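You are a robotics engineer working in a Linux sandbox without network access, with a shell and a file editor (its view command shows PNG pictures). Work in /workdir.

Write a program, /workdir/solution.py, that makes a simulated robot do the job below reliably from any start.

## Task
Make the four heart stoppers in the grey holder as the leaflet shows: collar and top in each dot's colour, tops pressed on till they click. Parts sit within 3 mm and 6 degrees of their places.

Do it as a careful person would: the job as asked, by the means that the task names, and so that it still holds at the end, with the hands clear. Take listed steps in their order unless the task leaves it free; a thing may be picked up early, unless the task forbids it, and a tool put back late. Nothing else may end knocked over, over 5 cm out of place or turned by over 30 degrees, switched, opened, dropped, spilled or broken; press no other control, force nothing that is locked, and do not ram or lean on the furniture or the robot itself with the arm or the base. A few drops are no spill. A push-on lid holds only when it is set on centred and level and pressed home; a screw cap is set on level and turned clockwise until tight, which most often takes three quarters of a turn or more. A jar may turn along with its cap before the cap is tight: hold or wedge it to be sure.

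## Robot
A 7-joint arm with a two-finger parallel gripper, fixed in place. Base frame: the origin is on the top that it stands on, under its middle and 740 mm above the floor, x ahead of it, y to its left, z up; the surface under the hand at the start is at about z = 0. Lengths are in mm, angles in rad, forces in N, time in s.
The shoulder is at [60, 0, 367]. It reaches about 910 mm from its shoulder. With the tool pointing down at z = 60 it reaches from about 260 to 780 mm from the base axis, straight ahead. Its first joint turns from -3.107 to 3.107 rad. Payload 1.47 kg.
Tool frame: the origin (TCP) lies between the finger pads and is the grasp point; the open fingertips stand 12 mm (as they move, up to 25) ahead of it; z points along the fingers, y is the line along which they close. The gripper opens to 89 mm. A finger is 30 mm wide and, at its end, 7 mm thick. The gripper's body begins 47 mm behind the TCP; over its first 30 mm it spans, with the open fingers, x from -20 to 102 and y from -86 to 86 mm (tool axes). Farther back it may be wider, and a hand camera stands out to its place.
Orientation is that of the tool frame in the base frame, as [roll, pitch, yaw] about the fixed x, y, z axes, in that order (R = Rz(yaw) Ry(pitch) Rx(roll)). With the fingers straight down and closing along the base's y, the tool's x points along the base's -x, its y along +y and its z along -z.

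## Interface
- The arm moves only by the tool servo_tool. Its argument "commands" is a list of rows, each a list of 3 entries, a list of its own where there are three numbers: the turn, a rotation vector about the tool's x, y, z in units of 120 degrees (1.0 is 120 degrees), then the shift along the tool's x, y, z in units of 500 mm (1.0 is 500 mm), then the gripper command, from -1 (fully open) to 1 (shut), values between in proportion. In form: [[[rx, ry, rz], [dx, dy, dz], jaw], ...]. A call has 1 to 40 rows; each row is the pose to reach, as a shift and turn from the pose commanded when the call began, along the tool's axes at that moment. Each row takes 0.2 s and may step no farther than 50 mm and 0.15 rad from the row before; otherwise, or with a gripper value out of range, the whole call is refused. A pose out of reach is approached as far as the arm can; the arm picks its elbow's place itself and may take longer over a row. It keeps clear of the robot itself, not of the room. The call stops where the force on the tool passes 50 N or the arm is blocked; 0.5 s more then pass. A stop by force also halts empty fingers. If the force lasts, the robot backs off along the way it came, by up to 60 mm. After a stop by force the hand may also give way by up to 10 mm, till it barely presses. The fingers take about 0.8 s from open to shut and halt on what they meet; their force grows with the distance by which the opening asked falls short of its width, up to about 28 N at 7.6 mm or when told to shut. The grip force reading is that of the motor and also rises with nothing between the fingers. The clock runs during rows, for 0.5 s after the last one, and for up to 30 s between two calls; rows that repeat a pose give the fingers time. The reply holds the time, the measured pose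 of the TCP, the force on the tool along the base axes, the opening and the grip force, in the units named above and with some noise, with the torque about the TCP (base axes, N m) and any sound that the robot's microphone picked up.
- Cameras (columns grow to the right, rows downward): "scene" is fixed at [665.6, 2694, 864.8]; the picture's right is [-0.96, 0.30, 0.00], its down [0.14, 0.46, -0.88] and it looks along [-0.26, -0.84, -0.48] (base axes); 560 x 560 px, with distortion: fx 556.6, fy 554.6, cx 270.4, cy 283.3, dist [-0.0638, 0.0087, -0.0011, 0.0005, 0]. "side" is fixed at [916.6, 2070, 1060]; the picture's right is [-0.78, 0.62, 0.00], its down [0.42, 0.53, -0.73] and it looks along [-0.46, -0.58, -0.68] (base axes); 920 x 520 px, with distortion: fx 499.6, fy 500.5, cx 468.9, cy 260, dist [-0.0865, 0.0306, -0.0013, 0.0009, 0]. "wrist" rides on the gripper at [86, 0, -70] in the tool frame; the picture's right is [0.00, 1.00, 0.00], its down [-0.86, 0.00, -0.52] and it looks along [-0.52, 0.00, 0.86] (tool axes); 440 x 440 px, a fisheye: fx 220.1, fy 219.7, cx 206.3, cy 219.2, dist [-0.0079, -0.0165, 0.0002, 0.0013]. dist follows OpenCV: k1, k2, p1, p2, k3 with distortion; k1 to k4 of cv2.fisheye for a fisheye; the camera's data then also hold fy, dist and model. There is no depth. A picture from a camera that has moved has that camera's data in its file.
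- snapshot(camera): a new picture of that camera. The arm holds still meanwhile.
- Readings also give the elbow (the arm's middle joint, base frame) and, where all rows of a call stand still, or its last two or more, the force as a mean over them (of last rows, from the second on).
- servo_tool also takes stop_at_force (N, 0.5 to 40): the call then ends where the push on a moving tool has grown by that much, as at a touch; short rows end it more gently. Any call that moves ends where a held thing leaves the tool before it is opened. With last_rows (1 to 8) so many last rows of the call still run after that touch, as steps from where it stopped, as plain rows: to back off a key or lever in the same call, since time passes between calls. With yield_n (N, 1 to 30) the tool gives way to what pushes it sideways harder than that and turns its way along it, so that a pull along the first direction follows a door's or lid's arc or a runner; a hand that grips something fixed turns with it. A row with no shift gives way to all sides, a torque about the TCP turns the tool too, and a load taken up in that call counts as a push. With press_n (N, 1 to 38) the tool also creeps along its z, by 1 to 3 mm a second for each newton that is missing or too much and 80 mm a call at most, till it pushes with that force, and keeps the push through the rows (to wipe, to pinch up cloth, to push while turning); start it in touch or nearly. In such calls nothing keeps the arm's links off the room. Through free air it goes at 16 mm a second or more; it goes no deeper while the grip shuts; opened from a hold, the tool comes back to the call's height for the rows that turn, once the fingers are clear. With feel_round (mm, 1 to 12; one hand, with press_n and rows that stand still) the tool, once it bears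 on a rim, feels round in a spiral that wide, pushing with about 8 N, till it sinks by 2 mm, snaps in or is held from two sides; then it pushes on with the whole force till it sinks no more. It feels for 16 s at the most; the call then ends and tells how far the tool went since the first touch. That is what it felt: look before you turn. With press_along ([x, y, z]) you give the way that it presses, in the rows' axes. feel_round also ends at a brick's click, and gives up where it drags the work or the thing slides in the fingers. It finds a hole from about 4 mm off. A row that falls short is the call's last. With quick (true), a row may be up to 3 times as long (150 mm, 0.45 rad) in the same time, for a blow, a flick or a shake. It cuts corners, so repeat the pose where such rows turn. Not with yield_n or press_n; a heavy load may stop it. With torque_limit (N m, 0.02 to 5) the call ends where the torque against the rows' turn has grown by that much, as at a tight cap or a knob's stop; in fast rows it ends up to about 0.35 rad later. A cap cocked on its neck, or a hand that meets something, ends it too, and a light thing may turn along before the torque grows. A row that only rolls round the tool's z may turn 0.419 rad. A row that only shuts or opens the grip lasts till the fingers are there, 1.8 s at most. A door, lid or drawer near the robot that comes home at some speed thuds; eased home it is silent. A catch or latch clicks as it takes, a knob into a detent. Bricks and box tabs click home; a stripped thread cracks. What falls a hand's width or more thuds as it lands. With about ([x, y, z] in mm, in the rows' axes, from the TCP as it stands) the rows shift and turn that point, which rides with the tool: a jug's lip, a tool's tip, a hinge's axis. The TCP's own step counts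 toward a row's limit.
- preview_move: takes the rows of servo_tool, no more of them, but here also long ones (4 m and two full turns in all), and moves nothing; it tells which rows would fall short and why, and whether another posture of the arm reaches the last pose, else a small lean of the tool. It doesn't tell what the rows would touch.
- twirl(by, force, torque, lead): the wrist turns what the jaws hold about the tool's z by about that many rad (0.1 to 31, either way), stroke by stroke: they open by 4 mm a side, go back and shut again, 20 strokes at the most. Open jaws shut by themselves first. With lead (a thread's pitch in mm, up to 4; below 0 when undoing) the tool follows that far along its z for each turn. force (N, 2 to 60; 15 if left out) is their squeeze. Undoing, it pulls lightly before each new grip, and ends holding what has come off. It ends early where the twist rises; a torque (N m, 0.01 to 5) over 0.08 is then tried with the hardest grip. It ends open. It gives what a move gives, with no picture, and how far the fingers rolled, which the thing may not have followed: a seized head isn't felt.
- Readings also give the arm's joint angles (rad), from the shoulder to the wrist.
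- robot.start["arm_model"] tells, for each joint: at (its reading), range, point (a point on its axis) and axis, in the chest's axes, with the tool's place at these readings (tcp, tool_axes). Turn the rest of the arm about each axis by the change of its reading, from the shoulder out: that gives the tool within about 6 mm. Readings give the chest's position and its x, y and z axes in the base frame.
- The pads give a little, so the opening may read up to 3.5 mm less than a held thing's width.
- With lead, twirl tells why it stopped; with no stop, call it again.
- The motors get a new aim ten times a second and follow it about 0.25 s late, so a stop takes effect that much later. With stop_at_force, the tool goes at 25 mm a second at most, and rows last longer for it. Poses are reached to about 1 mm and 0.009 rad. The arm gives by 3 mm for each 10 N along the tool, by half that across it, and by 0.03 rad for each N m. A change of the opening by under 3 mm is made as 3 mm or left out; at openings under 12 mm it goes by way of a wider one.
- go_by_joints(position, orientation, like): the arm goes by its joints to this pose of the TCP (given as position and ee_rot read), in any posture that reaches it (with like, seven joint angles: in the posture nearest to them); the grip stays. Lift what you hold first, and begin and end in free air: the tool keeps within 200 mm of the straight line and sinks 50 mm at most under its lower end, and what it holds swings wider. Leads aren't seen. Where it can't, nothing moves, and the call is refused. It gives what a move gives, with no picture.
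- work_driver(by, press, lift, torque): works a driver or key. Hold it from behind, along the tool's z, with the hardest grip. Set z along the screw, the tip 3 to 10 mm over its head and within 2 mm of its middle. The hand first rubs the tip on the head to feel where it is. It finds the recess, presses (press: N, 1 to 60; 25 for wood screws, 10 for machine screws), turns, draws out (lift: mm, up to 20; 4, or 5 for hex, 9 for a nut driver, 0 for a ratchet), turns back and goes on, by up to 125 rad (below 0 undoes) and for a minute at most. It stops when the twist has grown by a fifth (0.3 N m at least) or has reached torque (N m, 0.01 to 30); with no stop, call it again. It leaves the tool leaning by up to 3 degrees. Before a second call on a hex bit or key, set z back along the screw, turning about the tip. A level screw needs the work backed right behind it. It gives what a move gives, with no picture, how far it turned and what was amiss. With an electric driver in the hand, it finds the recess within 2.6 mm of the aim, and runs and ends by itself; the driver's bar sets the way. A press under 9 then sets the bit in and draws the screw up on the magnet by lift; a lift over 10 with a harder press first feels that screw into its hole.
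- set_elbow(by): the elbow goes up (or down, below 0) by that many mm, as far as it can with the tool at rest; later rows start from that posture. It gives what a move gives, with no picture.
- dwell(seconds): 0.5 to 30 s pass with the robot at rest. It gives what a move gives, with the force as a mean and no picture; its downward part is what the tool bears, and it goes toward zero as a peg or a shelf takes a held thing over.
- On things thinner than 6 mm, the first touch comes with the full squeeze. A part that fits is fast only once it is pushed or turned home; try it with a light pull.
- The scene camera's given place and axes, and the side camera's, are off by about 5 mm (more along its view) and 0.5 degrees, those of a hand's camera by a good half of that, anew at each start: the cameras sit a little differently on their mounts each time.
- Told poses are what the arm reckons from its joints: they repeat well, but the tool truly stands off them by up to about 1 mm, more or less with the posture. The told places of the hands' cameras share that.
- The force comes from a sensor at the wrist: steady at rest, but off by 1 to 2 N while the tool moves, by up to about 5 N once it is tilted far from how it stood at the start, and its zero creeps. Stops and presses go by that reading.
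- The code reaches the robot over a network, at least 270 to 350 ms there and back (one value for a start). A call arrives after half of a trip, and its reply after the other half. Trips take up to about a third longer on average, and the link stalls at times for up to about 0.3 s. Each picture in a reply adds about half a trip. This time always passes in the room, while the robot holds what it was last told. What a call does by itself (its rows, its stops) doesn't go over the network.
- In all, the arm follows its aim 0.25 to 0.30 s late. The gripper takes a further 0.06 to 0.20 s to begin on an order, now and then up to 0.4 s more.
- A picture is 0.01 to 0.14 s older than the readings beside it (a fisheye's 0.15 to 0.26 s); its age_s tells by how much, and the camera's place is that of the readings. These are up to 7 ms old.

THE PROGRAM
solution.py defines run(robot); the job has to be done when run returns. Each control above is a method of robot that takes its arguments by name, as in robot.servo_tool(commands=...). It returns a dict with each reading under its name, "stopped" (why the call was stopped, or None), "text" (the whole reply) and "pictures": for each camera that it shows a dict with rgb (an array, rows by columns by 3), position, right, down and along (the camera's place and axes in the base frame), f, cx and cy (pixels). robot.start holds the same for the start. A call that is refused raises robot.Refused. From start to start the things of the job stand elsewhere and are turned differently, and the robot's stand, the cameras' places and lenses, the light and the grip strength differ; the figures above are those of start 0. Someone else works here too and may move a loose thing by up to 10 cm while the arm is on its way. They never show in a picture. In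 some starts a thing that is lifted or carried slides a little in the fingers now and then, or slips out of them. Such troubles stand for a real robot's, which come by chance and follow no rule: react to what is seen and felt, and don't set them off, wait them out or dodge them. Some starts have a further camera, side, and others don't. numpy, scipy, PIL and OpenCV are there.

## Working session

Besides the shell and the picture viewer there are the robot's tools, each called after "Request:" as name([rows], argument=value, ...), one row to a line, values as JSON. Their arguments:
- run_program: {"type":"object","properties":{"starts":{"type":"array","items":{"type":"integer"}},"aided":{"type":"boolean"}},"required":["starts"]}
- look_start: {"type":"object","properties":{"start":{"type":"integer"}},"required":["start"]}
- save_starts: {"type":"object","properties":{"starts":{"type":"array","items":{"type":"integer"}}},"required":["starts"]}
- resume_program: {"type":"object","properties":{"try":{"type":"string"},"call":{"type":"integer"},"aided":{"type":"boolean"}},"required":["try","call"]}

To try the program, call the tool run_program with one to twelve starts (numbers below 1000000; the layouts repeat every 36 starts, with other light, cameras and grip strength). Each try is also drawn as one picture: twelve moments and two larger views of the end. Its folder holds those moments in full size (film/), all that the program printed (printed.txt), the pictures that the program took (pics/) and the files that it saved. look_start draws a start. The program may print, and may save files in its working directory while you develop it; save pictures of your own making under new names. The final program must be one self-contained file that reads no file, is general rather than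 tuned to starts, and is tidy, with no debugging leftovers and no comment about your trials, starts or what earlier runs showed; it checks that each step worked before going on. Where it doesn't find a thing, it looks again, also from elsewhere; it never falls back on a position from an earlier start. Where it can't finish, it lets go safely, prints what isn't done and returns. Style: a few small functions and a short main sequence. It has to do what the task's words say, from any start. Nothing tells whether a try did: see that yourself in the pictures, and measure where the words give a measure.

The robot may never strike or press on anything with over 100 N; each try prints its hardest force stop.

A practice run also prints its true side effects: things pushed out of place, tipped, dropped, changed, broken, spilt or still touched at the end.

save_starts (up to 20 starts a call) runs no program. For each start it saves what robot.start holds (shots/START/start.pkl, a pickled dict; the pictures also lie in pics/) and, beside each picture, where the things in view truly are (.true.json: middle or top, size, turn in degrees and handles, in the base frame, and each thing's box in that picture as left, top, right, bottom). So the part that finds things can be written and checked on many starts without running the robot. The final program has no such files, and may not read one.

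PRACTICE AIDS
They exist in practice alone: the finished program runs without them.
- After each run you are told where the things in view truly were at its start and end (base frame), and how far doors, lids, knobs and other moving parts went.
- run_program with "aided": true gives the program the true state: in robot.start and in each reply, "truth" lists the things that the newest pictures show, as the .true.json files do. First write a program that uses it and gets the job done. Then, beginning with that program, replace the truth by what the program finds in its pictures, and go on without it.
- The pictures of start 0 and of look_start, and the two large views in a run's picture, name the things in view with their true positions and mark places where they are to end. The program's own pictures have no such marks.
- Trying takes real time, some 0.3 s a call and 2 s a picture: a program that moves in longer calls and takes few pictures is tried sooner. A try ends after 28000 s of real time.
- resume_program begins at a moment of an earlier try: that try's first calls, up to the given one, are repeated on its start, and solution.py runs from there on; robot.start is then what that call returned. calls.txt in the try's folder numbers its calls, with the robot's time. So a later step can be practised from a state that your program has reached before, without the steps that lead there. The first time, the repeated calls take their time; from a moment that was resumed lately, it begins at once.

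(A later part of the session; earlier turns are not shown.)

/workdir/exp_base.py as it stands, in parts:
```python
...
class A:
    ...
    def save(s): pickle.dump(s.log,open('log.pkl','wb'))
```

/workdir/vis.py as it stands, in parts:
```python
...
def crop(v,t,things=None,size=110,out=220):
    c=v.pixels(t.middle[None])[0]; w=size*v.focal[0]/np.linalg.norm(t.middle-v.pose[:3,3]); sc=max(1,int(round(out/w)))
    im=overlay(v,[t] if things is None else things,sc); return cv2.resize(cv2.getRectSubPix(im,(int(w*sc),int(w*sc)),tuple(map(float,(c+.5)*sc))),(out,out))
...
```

Request:
run_program(starts=[373,374,379,387,393,364], aided=false)

```text
start 373: the program ran to its end; ended at 1207 s after 479 calls; force stops 0; side effects: none; picture: runs/044_start373/film.png
truly, at the start (base frame, mm): stopper holder middle [181.0, 369.0, 20.0], turned -93.0 degrees; steel stopper middle [324.0, 491.0, 13.0], turned 8.0 degrees; red collar middle [219.0, 576.0, 6.0], turned 148.0 degrees; steel stopper middle [296.0, 664.0, 36.0], turned 5.0 degrees; yellow collar middle [79.0, 484.0, 6.0], turned 11.0 degrees; steel stopper middle [331.0, 728.0, 36.0], turned 122.0 degrees; teal collar middle [93.0, 330.0, 6.0], turned 115.0 degrees; steel stopper middle [407.0, 589.0, 36.0], turned -91.0 degrees; purple collar middle [35.0, 603.0, 6.0], turned -111.0 degrees; red heart top middle [343.0, 169.0, 10.0], turned -7.0 degrees; yellow heart top middle [285.0, 417.0, 10.0], turned -8.0 degrees; teal heart top middle [355.0, 76.0, 10.0], turned -74.0 degrees; purple heart top middle [355.0, 422.0, 10.0], turned -82.0 degrees; drilled block middle [313.0, 576.0, 19.0], turned -87.0 degrees; stopper leaflet middle [482.0, 350.0, 133.0], turned -90.0 degrees
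truly, at the end (base frame, mm): stopper holder middle [181.0, 369.0, 20.0], turned -93.0 degrees; steel stopper middle [183.0, 275.0, 42.0], turned 10.0 degrees; red collar middle [190.0, 461.0, 60.0], turned 145.0 degrees; steel stopper middle [185.0, 337.0, 42.0], turned 80.0 degrees; yellow collar middle [188.0, 399.0, 60.0], turned -21.0 degrees; steel stopper middle [188.0, 399.0, 42.0], turned -14.0 degrees; teal collar middle [184.0, 338.0, 60.0], turned 37.0 degrees; steel stopper middle [190.0, 461.0, 42.0], turned -137.0 degrees; purple collar middle [183.0, 275.0, 60.0], turned -68.0 degrees; red heart top middle [190.0, 461.0, 91.0], turned 87.0 degrees; yellow heart top middle [188.0, 399.0, 91.0], turned -93.0 degrees; teal heart top middle [185.0, 337.0, 91.0], turned 87.0 degrees; purple heart top middle [183.0, 275.0, 91.0], turned 87.0 degrees; stopper leaflet middle [482.0, 350.0, 133.0], turned -90.0 degrees; peg board middle [218.0, 115.0, 14.0], turned -90.0 degrees; drilled block middle [313.0, 577.0, 19.0], turned -87.0 degrees
Setback: the teal top left the fingers
All four heart stoppers are made.

start 374: the program ran to its end; ended at 1091 s after 435 calls; force stops 0; side effects: none; picture: runs/044_start374/film.png
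truly, at the start (base frame, mm): stopper holder middle [266.0, 272.0, 20.0], turned -93.0 degrees; steel stopper middle [381.0, 247.0, 36.0], turned -95.0 degrees; red collar middle [169.0, 266.0, 6.0], turned -172.0 degrees; steel stopper middle [206.0, 480.0, 36.0], turned -150.0 degrees; yellow collar middle [65.0, 369.0, 6.0], turned 84.0 degrees; steel stopper middle [104.0, 533.0, 36.0], turned -52.0 degrees; teal collar middle [28.0, 302.0, 6.0], turned 177.0 degrees; steel stopper middle [273.0, 607.0, 36.0], turned 20.0 degrees; purple collar middle [129.0, 468.0, 6.0], turned 107.0 degrees; red heart top middle [392.0, 0.0, 10.0], turned 0.0 degrees; yellow heart top middle [82.0, 251.0, 10.0], turned 1.0 degrees; teal heart top middle [243.0, -11.0, 26.0], turned -176.0 degrees; purple heart top middle [395.0, 163.0, 10.0], turned -115.0 degrees; stopper leaflet middle [532.0, 250.0, 133.0], turned -90.0 degrees; drilled block middle [343.0, 465.0, 19.0], turned -90.0 degrees
truly, at the end (base frame, mm): stopper holder middle [266.0, 272.0, 20.0], turned -93.0 degrees; steel stopper middle [274.0, 302.0, 42.0], turned -97.0 degrees; red collar middle [276.0, 364.0, 60.0], turned 170.0 degrees; steel stopper middle [276.0, 364.0, 42.0], turned -168.0 degrees; yellow collar middle [274.0, 302.0, 60.0], turned 67.0 degrees; steel stopper middle [270.0, 240.0, 42.0], turned -99.0 degrees; teal collar middle [270.0, 240.0, 60.0], turned 159.0 degrees; steel stopper middle [268.0, 178.0, 42.0], turned 76.0 degrees; purple collar middle [268.0, 178.0, 60.0], turned 74.0 degrees; red heart top middle [276.0, 364.0, 91.0], turned 87.0 degrees; yellow heart top middle [274.0, 302.0, 91.0], turned -93.0 degrees; teal heart top middle [270.0, 240.0, 91.0], turned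 -93.0 degrees; purple heart top middle [268.0, 179.0, 91.0], turned -92.0 degrees; stopper leaflet middle [532.0, 250.0, 133.0], turned -90.0 degrees; drilled block middle [343.0, 465.0, 19.0], turned -90.0 degrees; peg board middle [206.0, -17.0, 14.0], turned -84.0 degrees
All four heart stoppers are made.

start 379: the program ran to its end; ended at 1054 s after 427 calls; force stops 0; side effects: none; picture: runs/044_start379/film.png
truly, at the start (base frame, mm): stopper holder middle [552.0, 167.0, 20.0], turned -131.0 degrees; steel stopper middle [494.0, 240.0, 36.0], turned -82.0 degrees; red collar middle [647.0, 343.0, 6.0], turned -24.0 degrees; steel stopper middle [541.0, 428.0, 36.0], turned 118.0 degrees; yellow collar middle [703.0, 191.0, 6.0], turned 130.0 degrees; steel stopper middle [622.0, 450.0, 36.0], turned -100.0 degrees; teal collar middle [415.0, 370.0, 6.0], turned 128.0 degrees; steel stopper middle [586.0, 396.0, 36.0], turned -87.0 degrees; purple collar middle [772.0, 368.0, 6.0], turned 20.0 degrees; red heart top middle [271.0, -40.0, 15.0], turned -150.0 degrees; yellow heart top middle [466.0, 299.0, 10.0], turned -72.0 degrees; teal heart top middle [355.0, 49.0, 21.0], turned 15.0 degrees; purple heart top middle [364.0, -39.0, 10.0], turned 10.0 degrees; stopper leaflet middle [725.0, -22.0, 133.0], turned -134.0 degrees
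truly, at the end (base frame, mm): stopper holder middle [552.0, 167.0, 20.0], turned -131.0 degrees; steel stopper middle [576.0, 186.0, 42.0], turned -80.0 degrees; red collar middle [617.0, 233.0, 60.0], turned -35.0 degrees; steel stopper middle [535.0, 139.0, 42.0], turned 62.0 degrees; yellow collar middle [576.0, 187.0, 60.0], turned 103.0 degrees; steel stopper middle [495.0, 93.0, 42.0], turned -95.0 degrees; teal collar middle [535.0, 139.0, 60.0], turned 87.0 degrees; steel stopper middle [617.0, 233.0, 42.0], turned -99.0 degrees; purple collar middle [495.0, 93.0, 60.0], turned 86.0 degrees; red heart top middle [617.0, 233.0, 91.0], turned 49.0 degrees; yellow heart top middle [576.0, 186.0, 91.0], turned 48.0 degrees; teal heart top middle [535.0, 139.0, 91.0], turned 48.0 degrees; purple heart top middle [495.0, 92.0, 91.0], turned 49.0 degrees; peg board middle [269.0, 70.0, 14.0], turned -124.0 degrees; stopper leaflet middle [725.0, -22.0, 133.0], turned -134.0 degrees
All four heart stoppers are made.

start 387: the program ran to its end; ended at 1254 s after 523 calls; force stops 0; side effects: none; picture: runs/044_start387/film.png
truly, at the start (base frame, mm): stopper holder middle [416.0, 83.0, 20.0], turned -50.0 degrees; steel stopper middle [346.0, 250.0, 36.0], turned 7.0 degrees; red collar middle [446.0, 319.0, 6.0], turned 42.0 degrees; steel stopper middle [396.0, 447.0, 36.0], turned -135.0 degrees; yellow collar middle [485.0, 180.0, 6.0], turned 67.0 degrees; steel stopper middle [520.0, 339.0, 36.0], turned -113.0 degrees; teal collar middle [570.0, 372.0, 6.0], turned 56.0 degrees; steel stopper middle [523.0, 110.0, 36.0], turned 99.0 degrees; purple collar middle [661.0, 282.0, 6.0], turned -157.0 degrees; red heart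 top middle [326.0, -130.0, 10.0], turned 35.0 degrees; yellow heart top middle [285.0, 200.0, 10.0], turned -81.0 degrees; teal heart top middle [180.0, -185.0, 10.0], turned 74.0 degrees; purple heart top middle [301.0, -183.0, 10.0], turned -74.0 degrees; stopper leaflet middle [599.0, -83.0, 133.0], turned -136.0 degrees; drilled block middle [607.0, 192.0, 19.0], turned -135.0 degrees; peg board middle [235.0, -73.0, 14.0], turned -135.0 degrees
truly, at the end (base frame, mm): stopper holder middle [416.0, 83.0, 20.0], turned -50.0 degrees; steel stopper middle [442.0, 64.0, 42.0], turned -14.0 degrees; red collar middle [362.0, 158.0, 60.0], turned 71.0 degrees; steel stopper middle [401.0, 111.0, 42.0], turned 176.0 degrees; yellow collar middle [401.0, 112.0, 60.0], turned 63.0 degrees; steel stopper middle [481.0, 17.0, 42.0], turned -118.0 degrees; teal collar middle [442.0, 64.0, 60.0], turned 10.0 degrees; steel stopper middle [362.0, 158.0, 42.0], turned 109.0 degrees; purple collar middle [481.0, 17.0, 60.0], turned 167.0 degrees; red heart top middle [362.0, 158.0, 91.0], turned 130.0 degrees; yellow heart top middle [401.0, 111.0, 91.0], turned -50.0 degrees; teal heart top middle [442.0, 64.0, 91.0], turned -50.0 degrees; purple heart top middle [481.0, 17.0, 91.0], turned -50.0 degrees; stopper leaflet middle [599.0, -83.0, 133.0], turned -136.0 degrees; drilled block middle [607.0, 192.0, 19.0], turned -135.0 degrees; peg board middle [235.0, -73.0, 14.0], turned -135.0 degrees
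Setback: the teal top is no longer where it was
Setback: the teal top could not be gripped
All four heart stoppers are made.

start 393: the program ran to its end; ended at 1141 s after 470 calls; force stops 0; side effects: none; picture: runs/044_start393/film.png
truly, at the start (base frame, mm): stopper holder middle [373.0, -8.0, 20.0], turned -134.0 degrees; steel stopper middle [212.0, -56.0, 36.0], turned 37.0 degrees; red collar middle [659.0, 169.0, 6.0], turned -2.0 degrees; steel stopper middle [243.0, 21.0, 36.0], turned -142.0 degrees; yellow collar middle [317.0, 141.0, 6.0], turned 62.0 degrees; steel stopper middle [266.0, 240.0, 36.0], turned -114.0 degrees; teal collar middle [727.0, 117.0, 6.0], turned -84.0 degrees; steel stopper middle [404.0, -151.0, 36.0], turned -38.0 degrees; purple collar middle [487.0, 131.0, 6.0], turned 9.0 degrees; red heart top middle [132.0, -316.0, 10.0], turned 56.0 degrees; yellow heart top middle [208.0, -245.0, 18.0], turned -65.0 degrees; teal heart top middle [332.0, -221.0, 10.0], turned 156.0 degrees; purple heart top middle [252.0, -279.0, 10.0], turned 117.0 degrees; peg board middle [174.0, -157.0, 14.0], turned -136.0 degrees; stopper leaflet middle [553.0, -199.0, 133.0], turned -135.0 degrees
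truly, at the end (base frame, mm): stopper holder middle [373.0, -8.0, 20.0], turned -134.0 degrees; steel stopper middle [398.0, 10.0, 42.0], turned 52.0 degrees; red collar middle [441.0, 54.0, 60.0], turned -31.0 degrees; steel stopper middle [311.0, -80.0, 42.0], turned -170.0 degrees; yellow collar middle [399.0, 11.0, 60.0], turned 32.0 degrees; steel stopper middle [441.0, 54.0, 42.0], turned -153.0 degrees; teal collar middle [355.0, -35.0, 60.0], turned 166.0 degrees; steel stopper middle [354.0, -35.0, 42.0], turned -52.0 degrees; purple collar middle [312.0, -80.0, 60.0], turned -95.0 degrees; red heart top middle [441.0, 54.0, 91.0], turned -134.0 degrees; yellow heart top middle [398.0, 10.0, 91.0], turned 46.0 degrees; teal heart top middle [354.0, -35.0, 91.0], turned -134.0 degrees; purple heart top middle [311.0, -80.0, 91.0], turned 46.0 degrees; stopper leaflet middle [553.0, -199.0, 133.0], turned -135.0 degrees; drilled block middle [571.0, 86.0, 19.0], turned -135.0 degrees; peg board middle [174.0, -157.0, 14.0], turned -136.0 degrees
Setback: the purple collar could not be gripped
All four heart stoppers are made.

start 364: the program ran to its end; ended at 1154 s after 465 calls; force stops 0; side effects: none; picture: runs/044_start364/film.png
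truly, at the start (base frame, mm): stopper holder middle [208.0, 300.0, 20.0], turned -90.0 degrees; steel stopper middle [76.0, 497.0, 36.0], turned -116.0 degrees; red collar middle [318.0, 270.0, 6.0], turned -166.0 degrees; steel stopper middle [56.0, 617.0, 36.0], turned -133.0 degrees; yellow collar middle [48.0, 384.0, 6.0], turned -132.0 degrees; steel stopper middle [412.0, 550.0, 36.0], turned -111.0 degrees; teal collar middle [129.0, 355.0, 6.0], turned -143.0 degrees; steel stopper middle [183.0, 509.0, 36.0], turned 35.0 degrees; purple collar middle [315.0, 333.0, 6.0], turned -168.0 degrees; red heart top middle [349.0, 4.0, 10.0], turned -151.0 degrees; yellow heart top middle [286.0, 176.0, 10.0], turned -7.0 degrees; teal heart top middle [106.0, 351.0, 18.0], turned -91.0 degrees; purple heart top middle [33.0, 301.0, 10.0], turned -75.0 degrees; drilled block middle [293.0, 515.0, 19.0], turned -90.0 degrees; stopper leaflet middle [482.0, 300.0, 133.0], turned -90.0 degrees; tall poured block middle [127.0, 825.0, 21.0], turned 10.0 degrees
truly, at the end (base frame, mm): stopper holder middle [208.0, 300.0, 20.0], turned -90.0 degrees; steel stopper middle [213.0, 392.0, 42.0], turned -130.0 degrees; red collar middle [213.0, 393.0, 60.0], turned -166.0 degrees; steel stopper middle [214.0, 268.0, 42.0], turned -90.0 degrees; yellow collar middle [214.0, 331.0, 60.0], turned -147.0 degrees; steel stopper middle [213.0, 207.0, 42.0], turned -156.0 degrees; teal collar middle [214.0, 268.0, 60.0], turned 127.0 degrees; steel stopper middle [214.0, 330.0, 42.0], turned 18.0 degrees; purple collar middle [213.0, 208.0, 60.0], turned 177.0 degrees; red heart top middle [213.0, 392.0, 91.0], turned -90.0 degrees; yellow heart top middle [214.0, 330.0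, 91.0], turned -90.0 degrees; teal heart top middle [214.0, 268.0, 91.0], turned -90.0 degrees; purple heart top middle [213.0, 207.0, 91.0], turned -90.0 degrees; stopper leaflet middle [482.0, 300.0, 133.0], turned -90.0 degrees; drilled block middle [293.0, 515.0, 19.0], turned -90.0 degrees; peg board middle [218.0, 65.0, 14.0], turned -90.0 degrees
All four heart stoppers are made.
```

Request:
run_program(starts=[377,361,362,363,365,367], aided=false)

```text
start 377: the program ran to its end; ended at 1286 s after 507 calls; force stops 0; side effects: none; picture: runs/045_start377/film.png
truly, at the start (base frame, mm): stopper holder middle [403.0, 128.0, 20.0], turned -153.0 degrees; steel stopper middle [224.0, 290.0, 36.0], turned 97.0 degrees; red collar middle [340.0, 223.0, 6.0], turned -79.0 degrees; steel stopper middle [429.0, 346.0, 36.0], turned 64.0 degrees; yellow collar middle [713.0, 410.0, 6.0], turned -35.0 degrees; steel stopper middle [657.0, 320.0, 36.0], turned 78.0 degrees; teal collar middle [373.0, 489.0, 6.0], turned 130.0 degrees; steel stopper middle [500.0, 438.0, 36.0], turned -8.0 degrees; purple collar middle [349.0, 337.0, 6.0], turned -152.0 degrees; red heart top middle [331.0, 244.0, 18.0], turned -162.0 degrees; yellow heart top middle [172.0, -123.0, 10.0], turned -11.0 degrees; teal heart top middle [262.0, -162.0, 10.0], turned 179.0 degrees; purple heart top middle [321.0, -116.0, 10.0], turned -178.0 degrees; stopper leaflet middle [605.0, 10.0, 133.0], turned -138.0 degrees; peg board middle [235.0, -2.0, 14.0], turned -135.0 degrees
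truly, at the end (base frame, mm): stopper holder middle [403.0, 128.0, 20.0], turned -153.0 degrees; steel stopper middle [322.0, 80.0, 42.0], turned 49.0 degrees; red collar middle [488.0, 165.0, 60.0], turned -125.0 degrees; steel stopper middle [488.0, 164.0, 42.0], turned 32.0 degrees; yellow collar middle [433.0, 137.0, 60.0], turned 66.0 degrees; steel stopper middle [377.0, 109.0, 42.0], turned 26.0 degrees; teal collar middle [377.0, 109.0, 60.0], turned 67.0 degrees; steel stopper middle [433.0, 137.0, 42.0], turned -41.0 degrees; purple collar middle [322.0, 80.0, 60.0], turned -170.0 degrees; red heart top middle [488.0, 164.0, 91.0], turned 28.0 degrees; yellow heart top middle [433.0, 137.0, 91.0], turned -153.0 degrees; teal heart top middle [377.0, 109.0, 91.0], turned 27.0 degrees; purple heart top middle [322.0, 80.0, 91.0], turned 27.0 degrees; stopper leaflet middle [605.0, 10.0, 133.0], turned -138.0 degrees; peg board middle [235.0, -2.0, 14.0], turned -135.0 degrees; drilled block middle [607.0, 263.0, 19.0], turned -135.0 degrees
Setback: the yellow top could not be gripped
All four heart stoppers are made.

start 361: the program ran to its end; ended at 1055 s after 430 calls; force stops 0; side effects: none; picture: runs/045_start361/film.png
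truly, at the start (base frame, mm): stopper holder middle [159.0, 384.0, 20.0], turned -91.0 degrees; steel stopper middle [412.0, 668.0, 36.0], turned -169.0 degrees; red collar middle [-46.0, 510.0, 6.0], turned -72.0 degrees; steel stopper middle [259.0, 499.0, 36.0], turned 112.0 degrees; yellow collar middle [259.0, 774.0, 6.0], turned -90.0 degrees; steel stopper middle [81.0, 537.0, 36.0], turned 37.0 degrees; teal collar middle [292.0, 350.0, 6.0], turned -128.0 degrees; steel stopper middle [87.0, 422.0, 36.0], turned -77.0 degrees; purple collar middle [122.0, 654.0, 6.0], turned 12.0 degrees; red heart top middle [215.0, 184.0, 26.0], turned 37.0 degrees; yellow heart top middle [31.0, 394.0, 10.0], turned -123.0 degrees; teal heart top middle [301.0, 145.0, 10.0], turned -43.0 degrees; purple heart top middle [260.0, 245.0, 16.0], turned 11.0 degrees; stopper leaflet middle [432.0, 400.0, 133.0], turned -90.0 degrees; peg board middle [176.0, 167.0, 14.0], turned -91.0 degrees
truly, at the end (base frame, mm): stopper holder middle [159.0, 384.0, 20.0], turned -91.0 degrees; steel stopper middle [164.0, 290.0, 42.0], turned 85.0 degrees; red collar middle [167.0, 477.0, 60.0], turned -88.0 degrees; steel stopper middle [165.0, 352.0, 42.0], turned 111.0 degrees; yellow collar middle [165.0, 414.0, 60.0], turned -16.0 degrees; steel stopper middle [167.0, 476.0, 42.0], turned 21.0 degrees; teal collar middle [165.0, 352.0, 60.0], turned -130.0 degrees; steel stopper middle [165.0, 414.0, 42.0], turned -95.0 degrees; purple collar middle [164.0, 291.0, 60.0], turned -34.0 degrees; red heart top middle [167.0, 476.0, 91.0], turned -90.0 degrees; yellow heart top middle [165.0, 414.0, 91.0], turned -91.0 degrees; teal heart top middle [165.0, 352.0, 91.0], turned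 89.0 degrees; purple heart top middle [164.0, 290.0, 91.0], turned -91.0 degrees; stopper leaflet middle [432.0, 400.0, 133.0], turned -90.0 degrees; peg board middle [176.0, 167.0, 14.0], turned -91.0 degrees; drilled block middle [243.0, 615.0, 19.0], turned -90.0 degrees
All four heart stoppers are made.

start 362: the program ran to its end; ended at 1102 s after 471 calls; force stops 0; side effects: none; picture: runs/045_start362/film.png
truly, at the start (base frame, mm): stopper holder middle [437.0, 34.0, 20.0], turned -118.0 degrees; steel stopper middle [783.0, 91.0, 36.0], turned 157.0 degrees; red collar middle [501.0, -98.0, 6.0], turned -161.0 degrees; steel stopper middle [438.0, 254.0, 36.0], turned -155.0 degrees; yellow collar middle [614.0, 181.0, 6.0], turned 146.0 degrees; steel stopper middle [624.0, 347.0, 36.0], turned 110.0 degrees; teal collar middle [757.0, 304.0, 6.0], turned 150.0 degrees; steel stopper middle [541.0, -25.0, 36.0], turned -168.0 degrees; purple collar middle [340.0, 166.0, 6.0], turned -13.0 degrees; red heart top middle [298.0, -119.0, 26.0], turned -4.0 degrees; yellow heart top middle [417.0, -191.0, 10.0], turned 14.0 degrees; teal heart top middle [203.0, -228.0, 10.0], turned 1.0 degrees; purple heart top middle [332.0, -298.0, 10.0], turned 46.0 degrees; stopper leaflet middle [652.0, -173.0, 133.0], turned -135.0 degrees; drilled block middle [677.0, 122.0, 19.0], turned -135.0 degrees; peg board middle [270.0, -109.0, 14.0], turned -134.0 degrees
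truly, at the end (base frame, mm): stopper holder middle [437.0, 34.0, 20.0], turned -118.0 degrees; steel stopper middle [428.0, 3.0, 42.0], turned 41.0 degrees; red collar middle [486.0, 114.0, 60.0], turned -115.0 degrees; steel stopper middle [486.0, 113.0, 42.0], turned -151.0 degrees; yellow collar middle [458.0, 57.0, 60.0], turned 119.0 degrees; steel stopper middle [399.0, -51.0, 42.0], turned 142.0 degrees; teal collar middle [428.0, 3.0, 60.0], turned -13.0 degrees; steel stopper middle [458.0, 58.0, 42.0], turned -151.0 degrees; purple collar middle [398.0, -51.0, 60.0], turned -56.0 degrees; red heart top middle [486.0, 113.0, 91.0], turned 62.0 degrees; yellow heart top middle [458.0, 58.0, 91.0], turned -118.0 degrees; teal heart top middle [428.0, 3.0, 91.0], turned -118.0 degrees; purple heart top middle [398.0, -51.0, 91.0], turned 63.0 degrees; peg board middle [270.0, -109.0, 14.0], turned -134.0 degrees; stopper leaflet middle [652.0, -173.0, 133.0], turned -135.0 degrees; drilled block middle [677.0, 122.0, 19.0], turned -135.0 degrees
Setback: the purple top could not be gripped
All four heart stoppers are made.

start 363: the program ran to its end; ended at 1096 s after 445 calls; force stops 0; side effects: none; picture: runs/045_start363/film.png
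truly, at the start (base frame, mm): stopper holder middle [328.0, 289.0, 20.0], turned 19.0 degrees; steel stopper middle [229.0, 406.0, 36.0], turned 3.0 degrees; red collar middle [124.0, 511.0, 6.0], turned -124.0 degrees; steel stopper middle [408.0, 158.0, 36.0], turned -49.0 degrees; yellow collar middle [248.0, 568.0, 6.0], turned 0.0 degrees; steel stopper middle [155.0, 335.0, 36.0], turned 157.0 degrees; teal collar middle [231.0, 477.0, 6.0], turned 153.0 degrees; steel stopper middle [423.0, 591.0, 36.0], turned 16.0 degrees; purple collar middle [176.0, 175.0, 6.0], turned -158.0 degrees; red heart top middle [275.0, -132.0, 15.0], turned 154.0 degrees; yellow heart top middle [419.0, -91.0, 10.0], turned -164.0 degrees; teal heart top middle [307.0, -176.0, 10.0], turned -88.0 degrees; purple heart top middle [312.0, 48.0, 20.0], turned 162.0 degrees; drilled block middle [393.0, 465.0, 19.0], turned -90.0 degrees; stopper leaflet middle [581.0, 238.0, 133.0], turned -91.0 degrees
truly, at the end (base frame, mm): stopper holder middle [328.0, 289.0, 20.0], turned 19.0 degrees; steel stopper middle [296.0, 285.0, 42.0], turned -9.0 degrees; red collar middle [237.0, 265.0, 60.0], turned -105.0 degrees; steel stopper middle [355.0, 305.0, 42.0], turned -32.0 degrees; yellow collar middle [296.0, 285.0, 60.0], turned -12.0 degrees; steel stopper middle [414.0, 325.0, 42.0], turned 147.0 degrees; teal collar middle [355.0, 305.0, 60.0], turned 141.0 degrees; steel stopper middle [237.0, 265.0, 42.0], turned 111.0 degrees; purple collar middle [413.0, 325.0, 60.0], turned -109.0 degrees; red heart top middle [237.0, 265.0, 91.0], turned 19.0 degrees; yellow heart top middle [296.0, 285.0, 91.0], turned 18.0 degrees; teal heart top middle [355.0, 305.0, 91.0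], turned -161.0 degrees; purple heart top middle [414.0, 325.0, 91.0], turned 19.0 degrees; stopper leaflet middle [581.0, 238.0, 133.0], turned -91.0 degrees; drilled block middle [393.0, 465.0, 19.0], turned -90.0 degrees; peg board middle [252.0, -43.0, 14.0], turned -73.0 degrees
Setback: the yellow top is no longer where it was
All four heart stoppers are made.

start 365: the program ran to its end; ended at 1816 s after 724 calls; force stops 0; side effects: none; picture: runs/045_start365/film.png
truly, at the start (base frame, mm): stopper holder middle [423.0, -51.0, 20.0], turned -145.0 degrees; steel stopper middle [652.0, 39.0, 36.0], turned -19.0 degrees; red collar middle [304.0, 19.0, 6.0], turned 115.0 degrees; steel stopper middle [238.0, 117.0, 36.0], turned 103.0 degrees; yellow collar middle [604.0, 170.0, 6.0], turned 51.0 degrees; steel stopper middle [418.0, 170.0, 36.0], turned 102.0 degrees; teal collar middle [589.0, 256.0, 6.0], turned -74.0 degrees; steel stopper middle [522.0, 264.0, 36.0], turned -55.0 degrees; purple collar middle [407.0, 244.0, 6.0], turned 26.0 degrees; red heart top middle [230.0, -252.0, 10.0], turned 150.0 degrees; yellow heart top middle [271.0, 25.0, 15.0], turned -2.0 degrees; teal heart top middle [115.0, -260.0, 10.0], turned -119.0 degrees; purple heart top middle [182.0, -300.0, 10.0], turned 8.0 degrees; stopper leaflet middle [520.0, -209.0, 133.0], turned -137.0 degrees; peg board middle [178.0, -160.0, 14.0], turned -140.0 degrees
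truly, at the end (base frame, mm): stopper holder middle [423.0, -51.0, 20.0], turned -145.0 degrees; steel stopper middle [351.0, -108.0, 42.0], turned 2.0 degrees; red collar middle [503.0, -2.0, 60.0], turned 95.0 degrees; steel stopper middle [503.0, -2.0, 42.0], turned 78.0 degrees; yellow collar middle [452.0, -37.0, 60.0], turned -4.0 degrees; steel stopper middle [452.0, -37.0, 42.0], turned 55.0 degrees; teal collar middle [400.0, -73.0, 60.0], turned -115.0 degrees; steel stopper middle [400.0, -73.0, 42.0], turned 9.0 degrees; purple collar middle [351.0, -108.0, 60.0], turned -44.0 degrees; red heart top middle [503.0, -2.0, 91.0], turned -145.0 degrees; yellow heart top middle [452.0, -37.0, 91.0], turned -145.0 degrees; teal heart top middle [400.0, -73.0, 91.0], turned 35.0 degrees; purple heart top middle [351.0, -108.0, 91.0], turned -145.0 degrees; stopper leaflet middle [520.0, -209.0, 133.0], turned -137.0 degrees; drilled block middle [571.0, 86.0, 19.0], turned -135.0 degrees; peg board middle [178.0, -160.0, 14.0], turned -140.0 degrees
Setback: the stopper left the fingers
Setback: the stopper left the fingers
Setback: the teal top is no longer where it was
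Setback: the purple top left the fingers
Setback: the red top left the fingers
All four heart stoppers are made.

start 367: the program ran to its end; ended at 960 s after 388 calls; force stops 0; side effects: none; picture: runs/045_start367/film.png
truly, at the start (base frame, mm): stopper holder middle [455.0, -282.0, 20.0], turned 178.0 degrees; steel stopper middle [814.0, -380.0, 36.0], turned 121.0 degrees; red collar middle [410.0, -435.0, 6.0], turned -162.0 degrees; steel stopper middle [256.0, -420.0, 36.0], turned 10.0 degrees; yellow collar middle [760.0, -218.0, 6.0], turned 66.0 degrees; steel stopper middle [746.0, -406.0, 36.0], turned 44.0 degrees; teal collar middle [626.0, -124.0, 6.0], turned -80.0 degrees; steel stopper middle [480.0, -371.0, 36.0], turned -108.0 degrees; purple collar middle [693.0, -263.0, 6.0], turned 141.0 degrees; red heart top middle [91.0, -369.0, 10.0], turned 174.0 degrees; yellow heart top middle [541.0, -167.0, 10.0], turned -164.0 degrees; teal heart top middle [196.0, -253.0, 41.0], turned -162.0 degrees; purple heart top middle [121.0, -433.0, 10.0], turned 67.0 degrees; peg board middle [239.0, -295.0, 14.0], turned -177.0 degrees; stopper leaflet middle [450.0, -582.0, 133.0], turned 180.0 degrees
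truly, at the end (base frame, mm): stopper holder middle [455.0, -282.0, 20.0], turned 178.0 degrees; steel stopper middle [486.0, -289.0, 42.0], turned -152.0 degrees; red collar middle [548.0, -292.0, 60.0], turned -165.0 degrees; steel stopper middle [548.0, -292.0, 42.0], turned 53.0 degrees; yellow collar middle [486.0, -290.0, 60.0], turned -40.0 degrees; steel stopper middle [362.0, -285.0, 42.0], turned 119.0 degrees; teal collar middle [424.0, -286.0, 60.0], turned -127.0 degrees; steel stopper middle [424.0, -286.0, 42.0], turned -111.0 degrees; purple collar middle [361.0, -285.0, 60.0], turned 124.0 degrees; red heart top middle [548.0, -292.0, 91.0], turned 178.0 degrees; yellow heart top middle [486.0, -289.0, 91.0], turned -2.0 degrees; teal heart top middle [424.0, -286.0, 91.0], turned 178.0 degrees; purple heart top middle [362.0, -285.0, 91.0], turned -2.0 degrees; peg board middle [239.0, -295.0, 14.0], turned -177.0 degrees; stopper leaflet middle [450.0, -582.0, 133.0], turned 180.0 degrees
All four heart stoppers are made.
```

```bash
cd /workdir && md5sum solution.py runs/04[0-5]_*/solution.py | awk '{print $1}' | sort | uniq -c; echo "slips: $(cat runs/04[0-5]_*/printed.txt | grep -c 'left the fingers') in $(grep -l 'left the fingers' runs/04[0-5]_*/printed.txt | wc -l) tries"; echo "missed grips: $(cat runs/04[0-5]_*/printed.txt | grep -c 'could not be gripped')"; grep -L "All four" runs/04[0-5]_*/printed.txt; grep -c -i -E "truth|pickle|open\(" solution.py; python - <<'E'
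import glob
from PIL import Image,ImageDraw
runs=sorted(glob.glob('runs/04[45]_*')); M=Image.new('RGB',(4*320,3*250))
for k,r in enumerate(runs):
    f=sorted(glob.glob(r+'/pics/*_wrist.png'),key=lambda f:int(f.split('/')[-1].split('_')[0]))
    import numpy as np
    def dots(p):
        a=np.asarray(Image.open(p).convert('RGB')).astype(int)[40:290,50:370]; return ((a.max(2)-a.min(2))>70).sum()
    p=max(f[-4:],key=dots); i=Image.open(p).convert('RGB').crop((50,40,370,290)); ImageDraw.Draw(i).text((3,3),r[-3:],fill=(0,255,255)); M.paste(i,(320*(k%4),250*(k//4)))
M.save('v/m.png')
E
```

```text
     37 fc7d5737ea1ee2dc3fcc43ebd4ce8d10
slips: 10 in 5 tries
missed grips: 8
0
```

View /workdir/v/m.png

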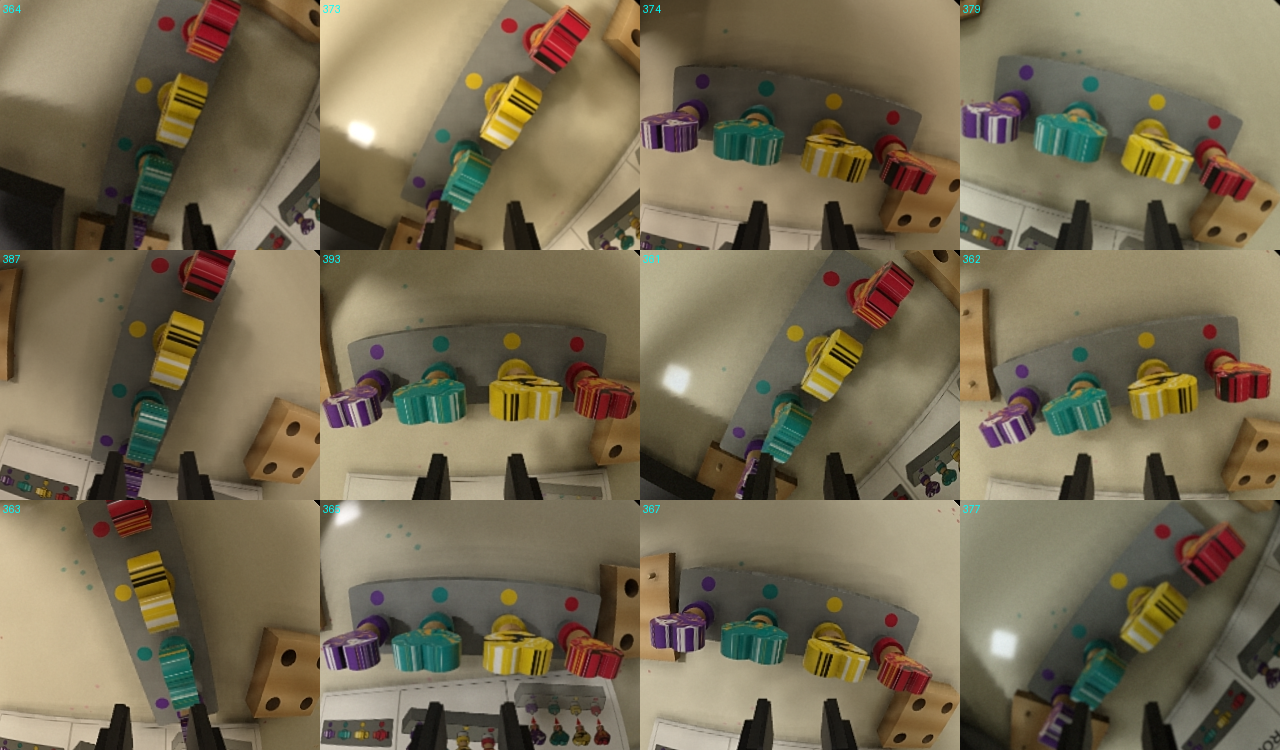

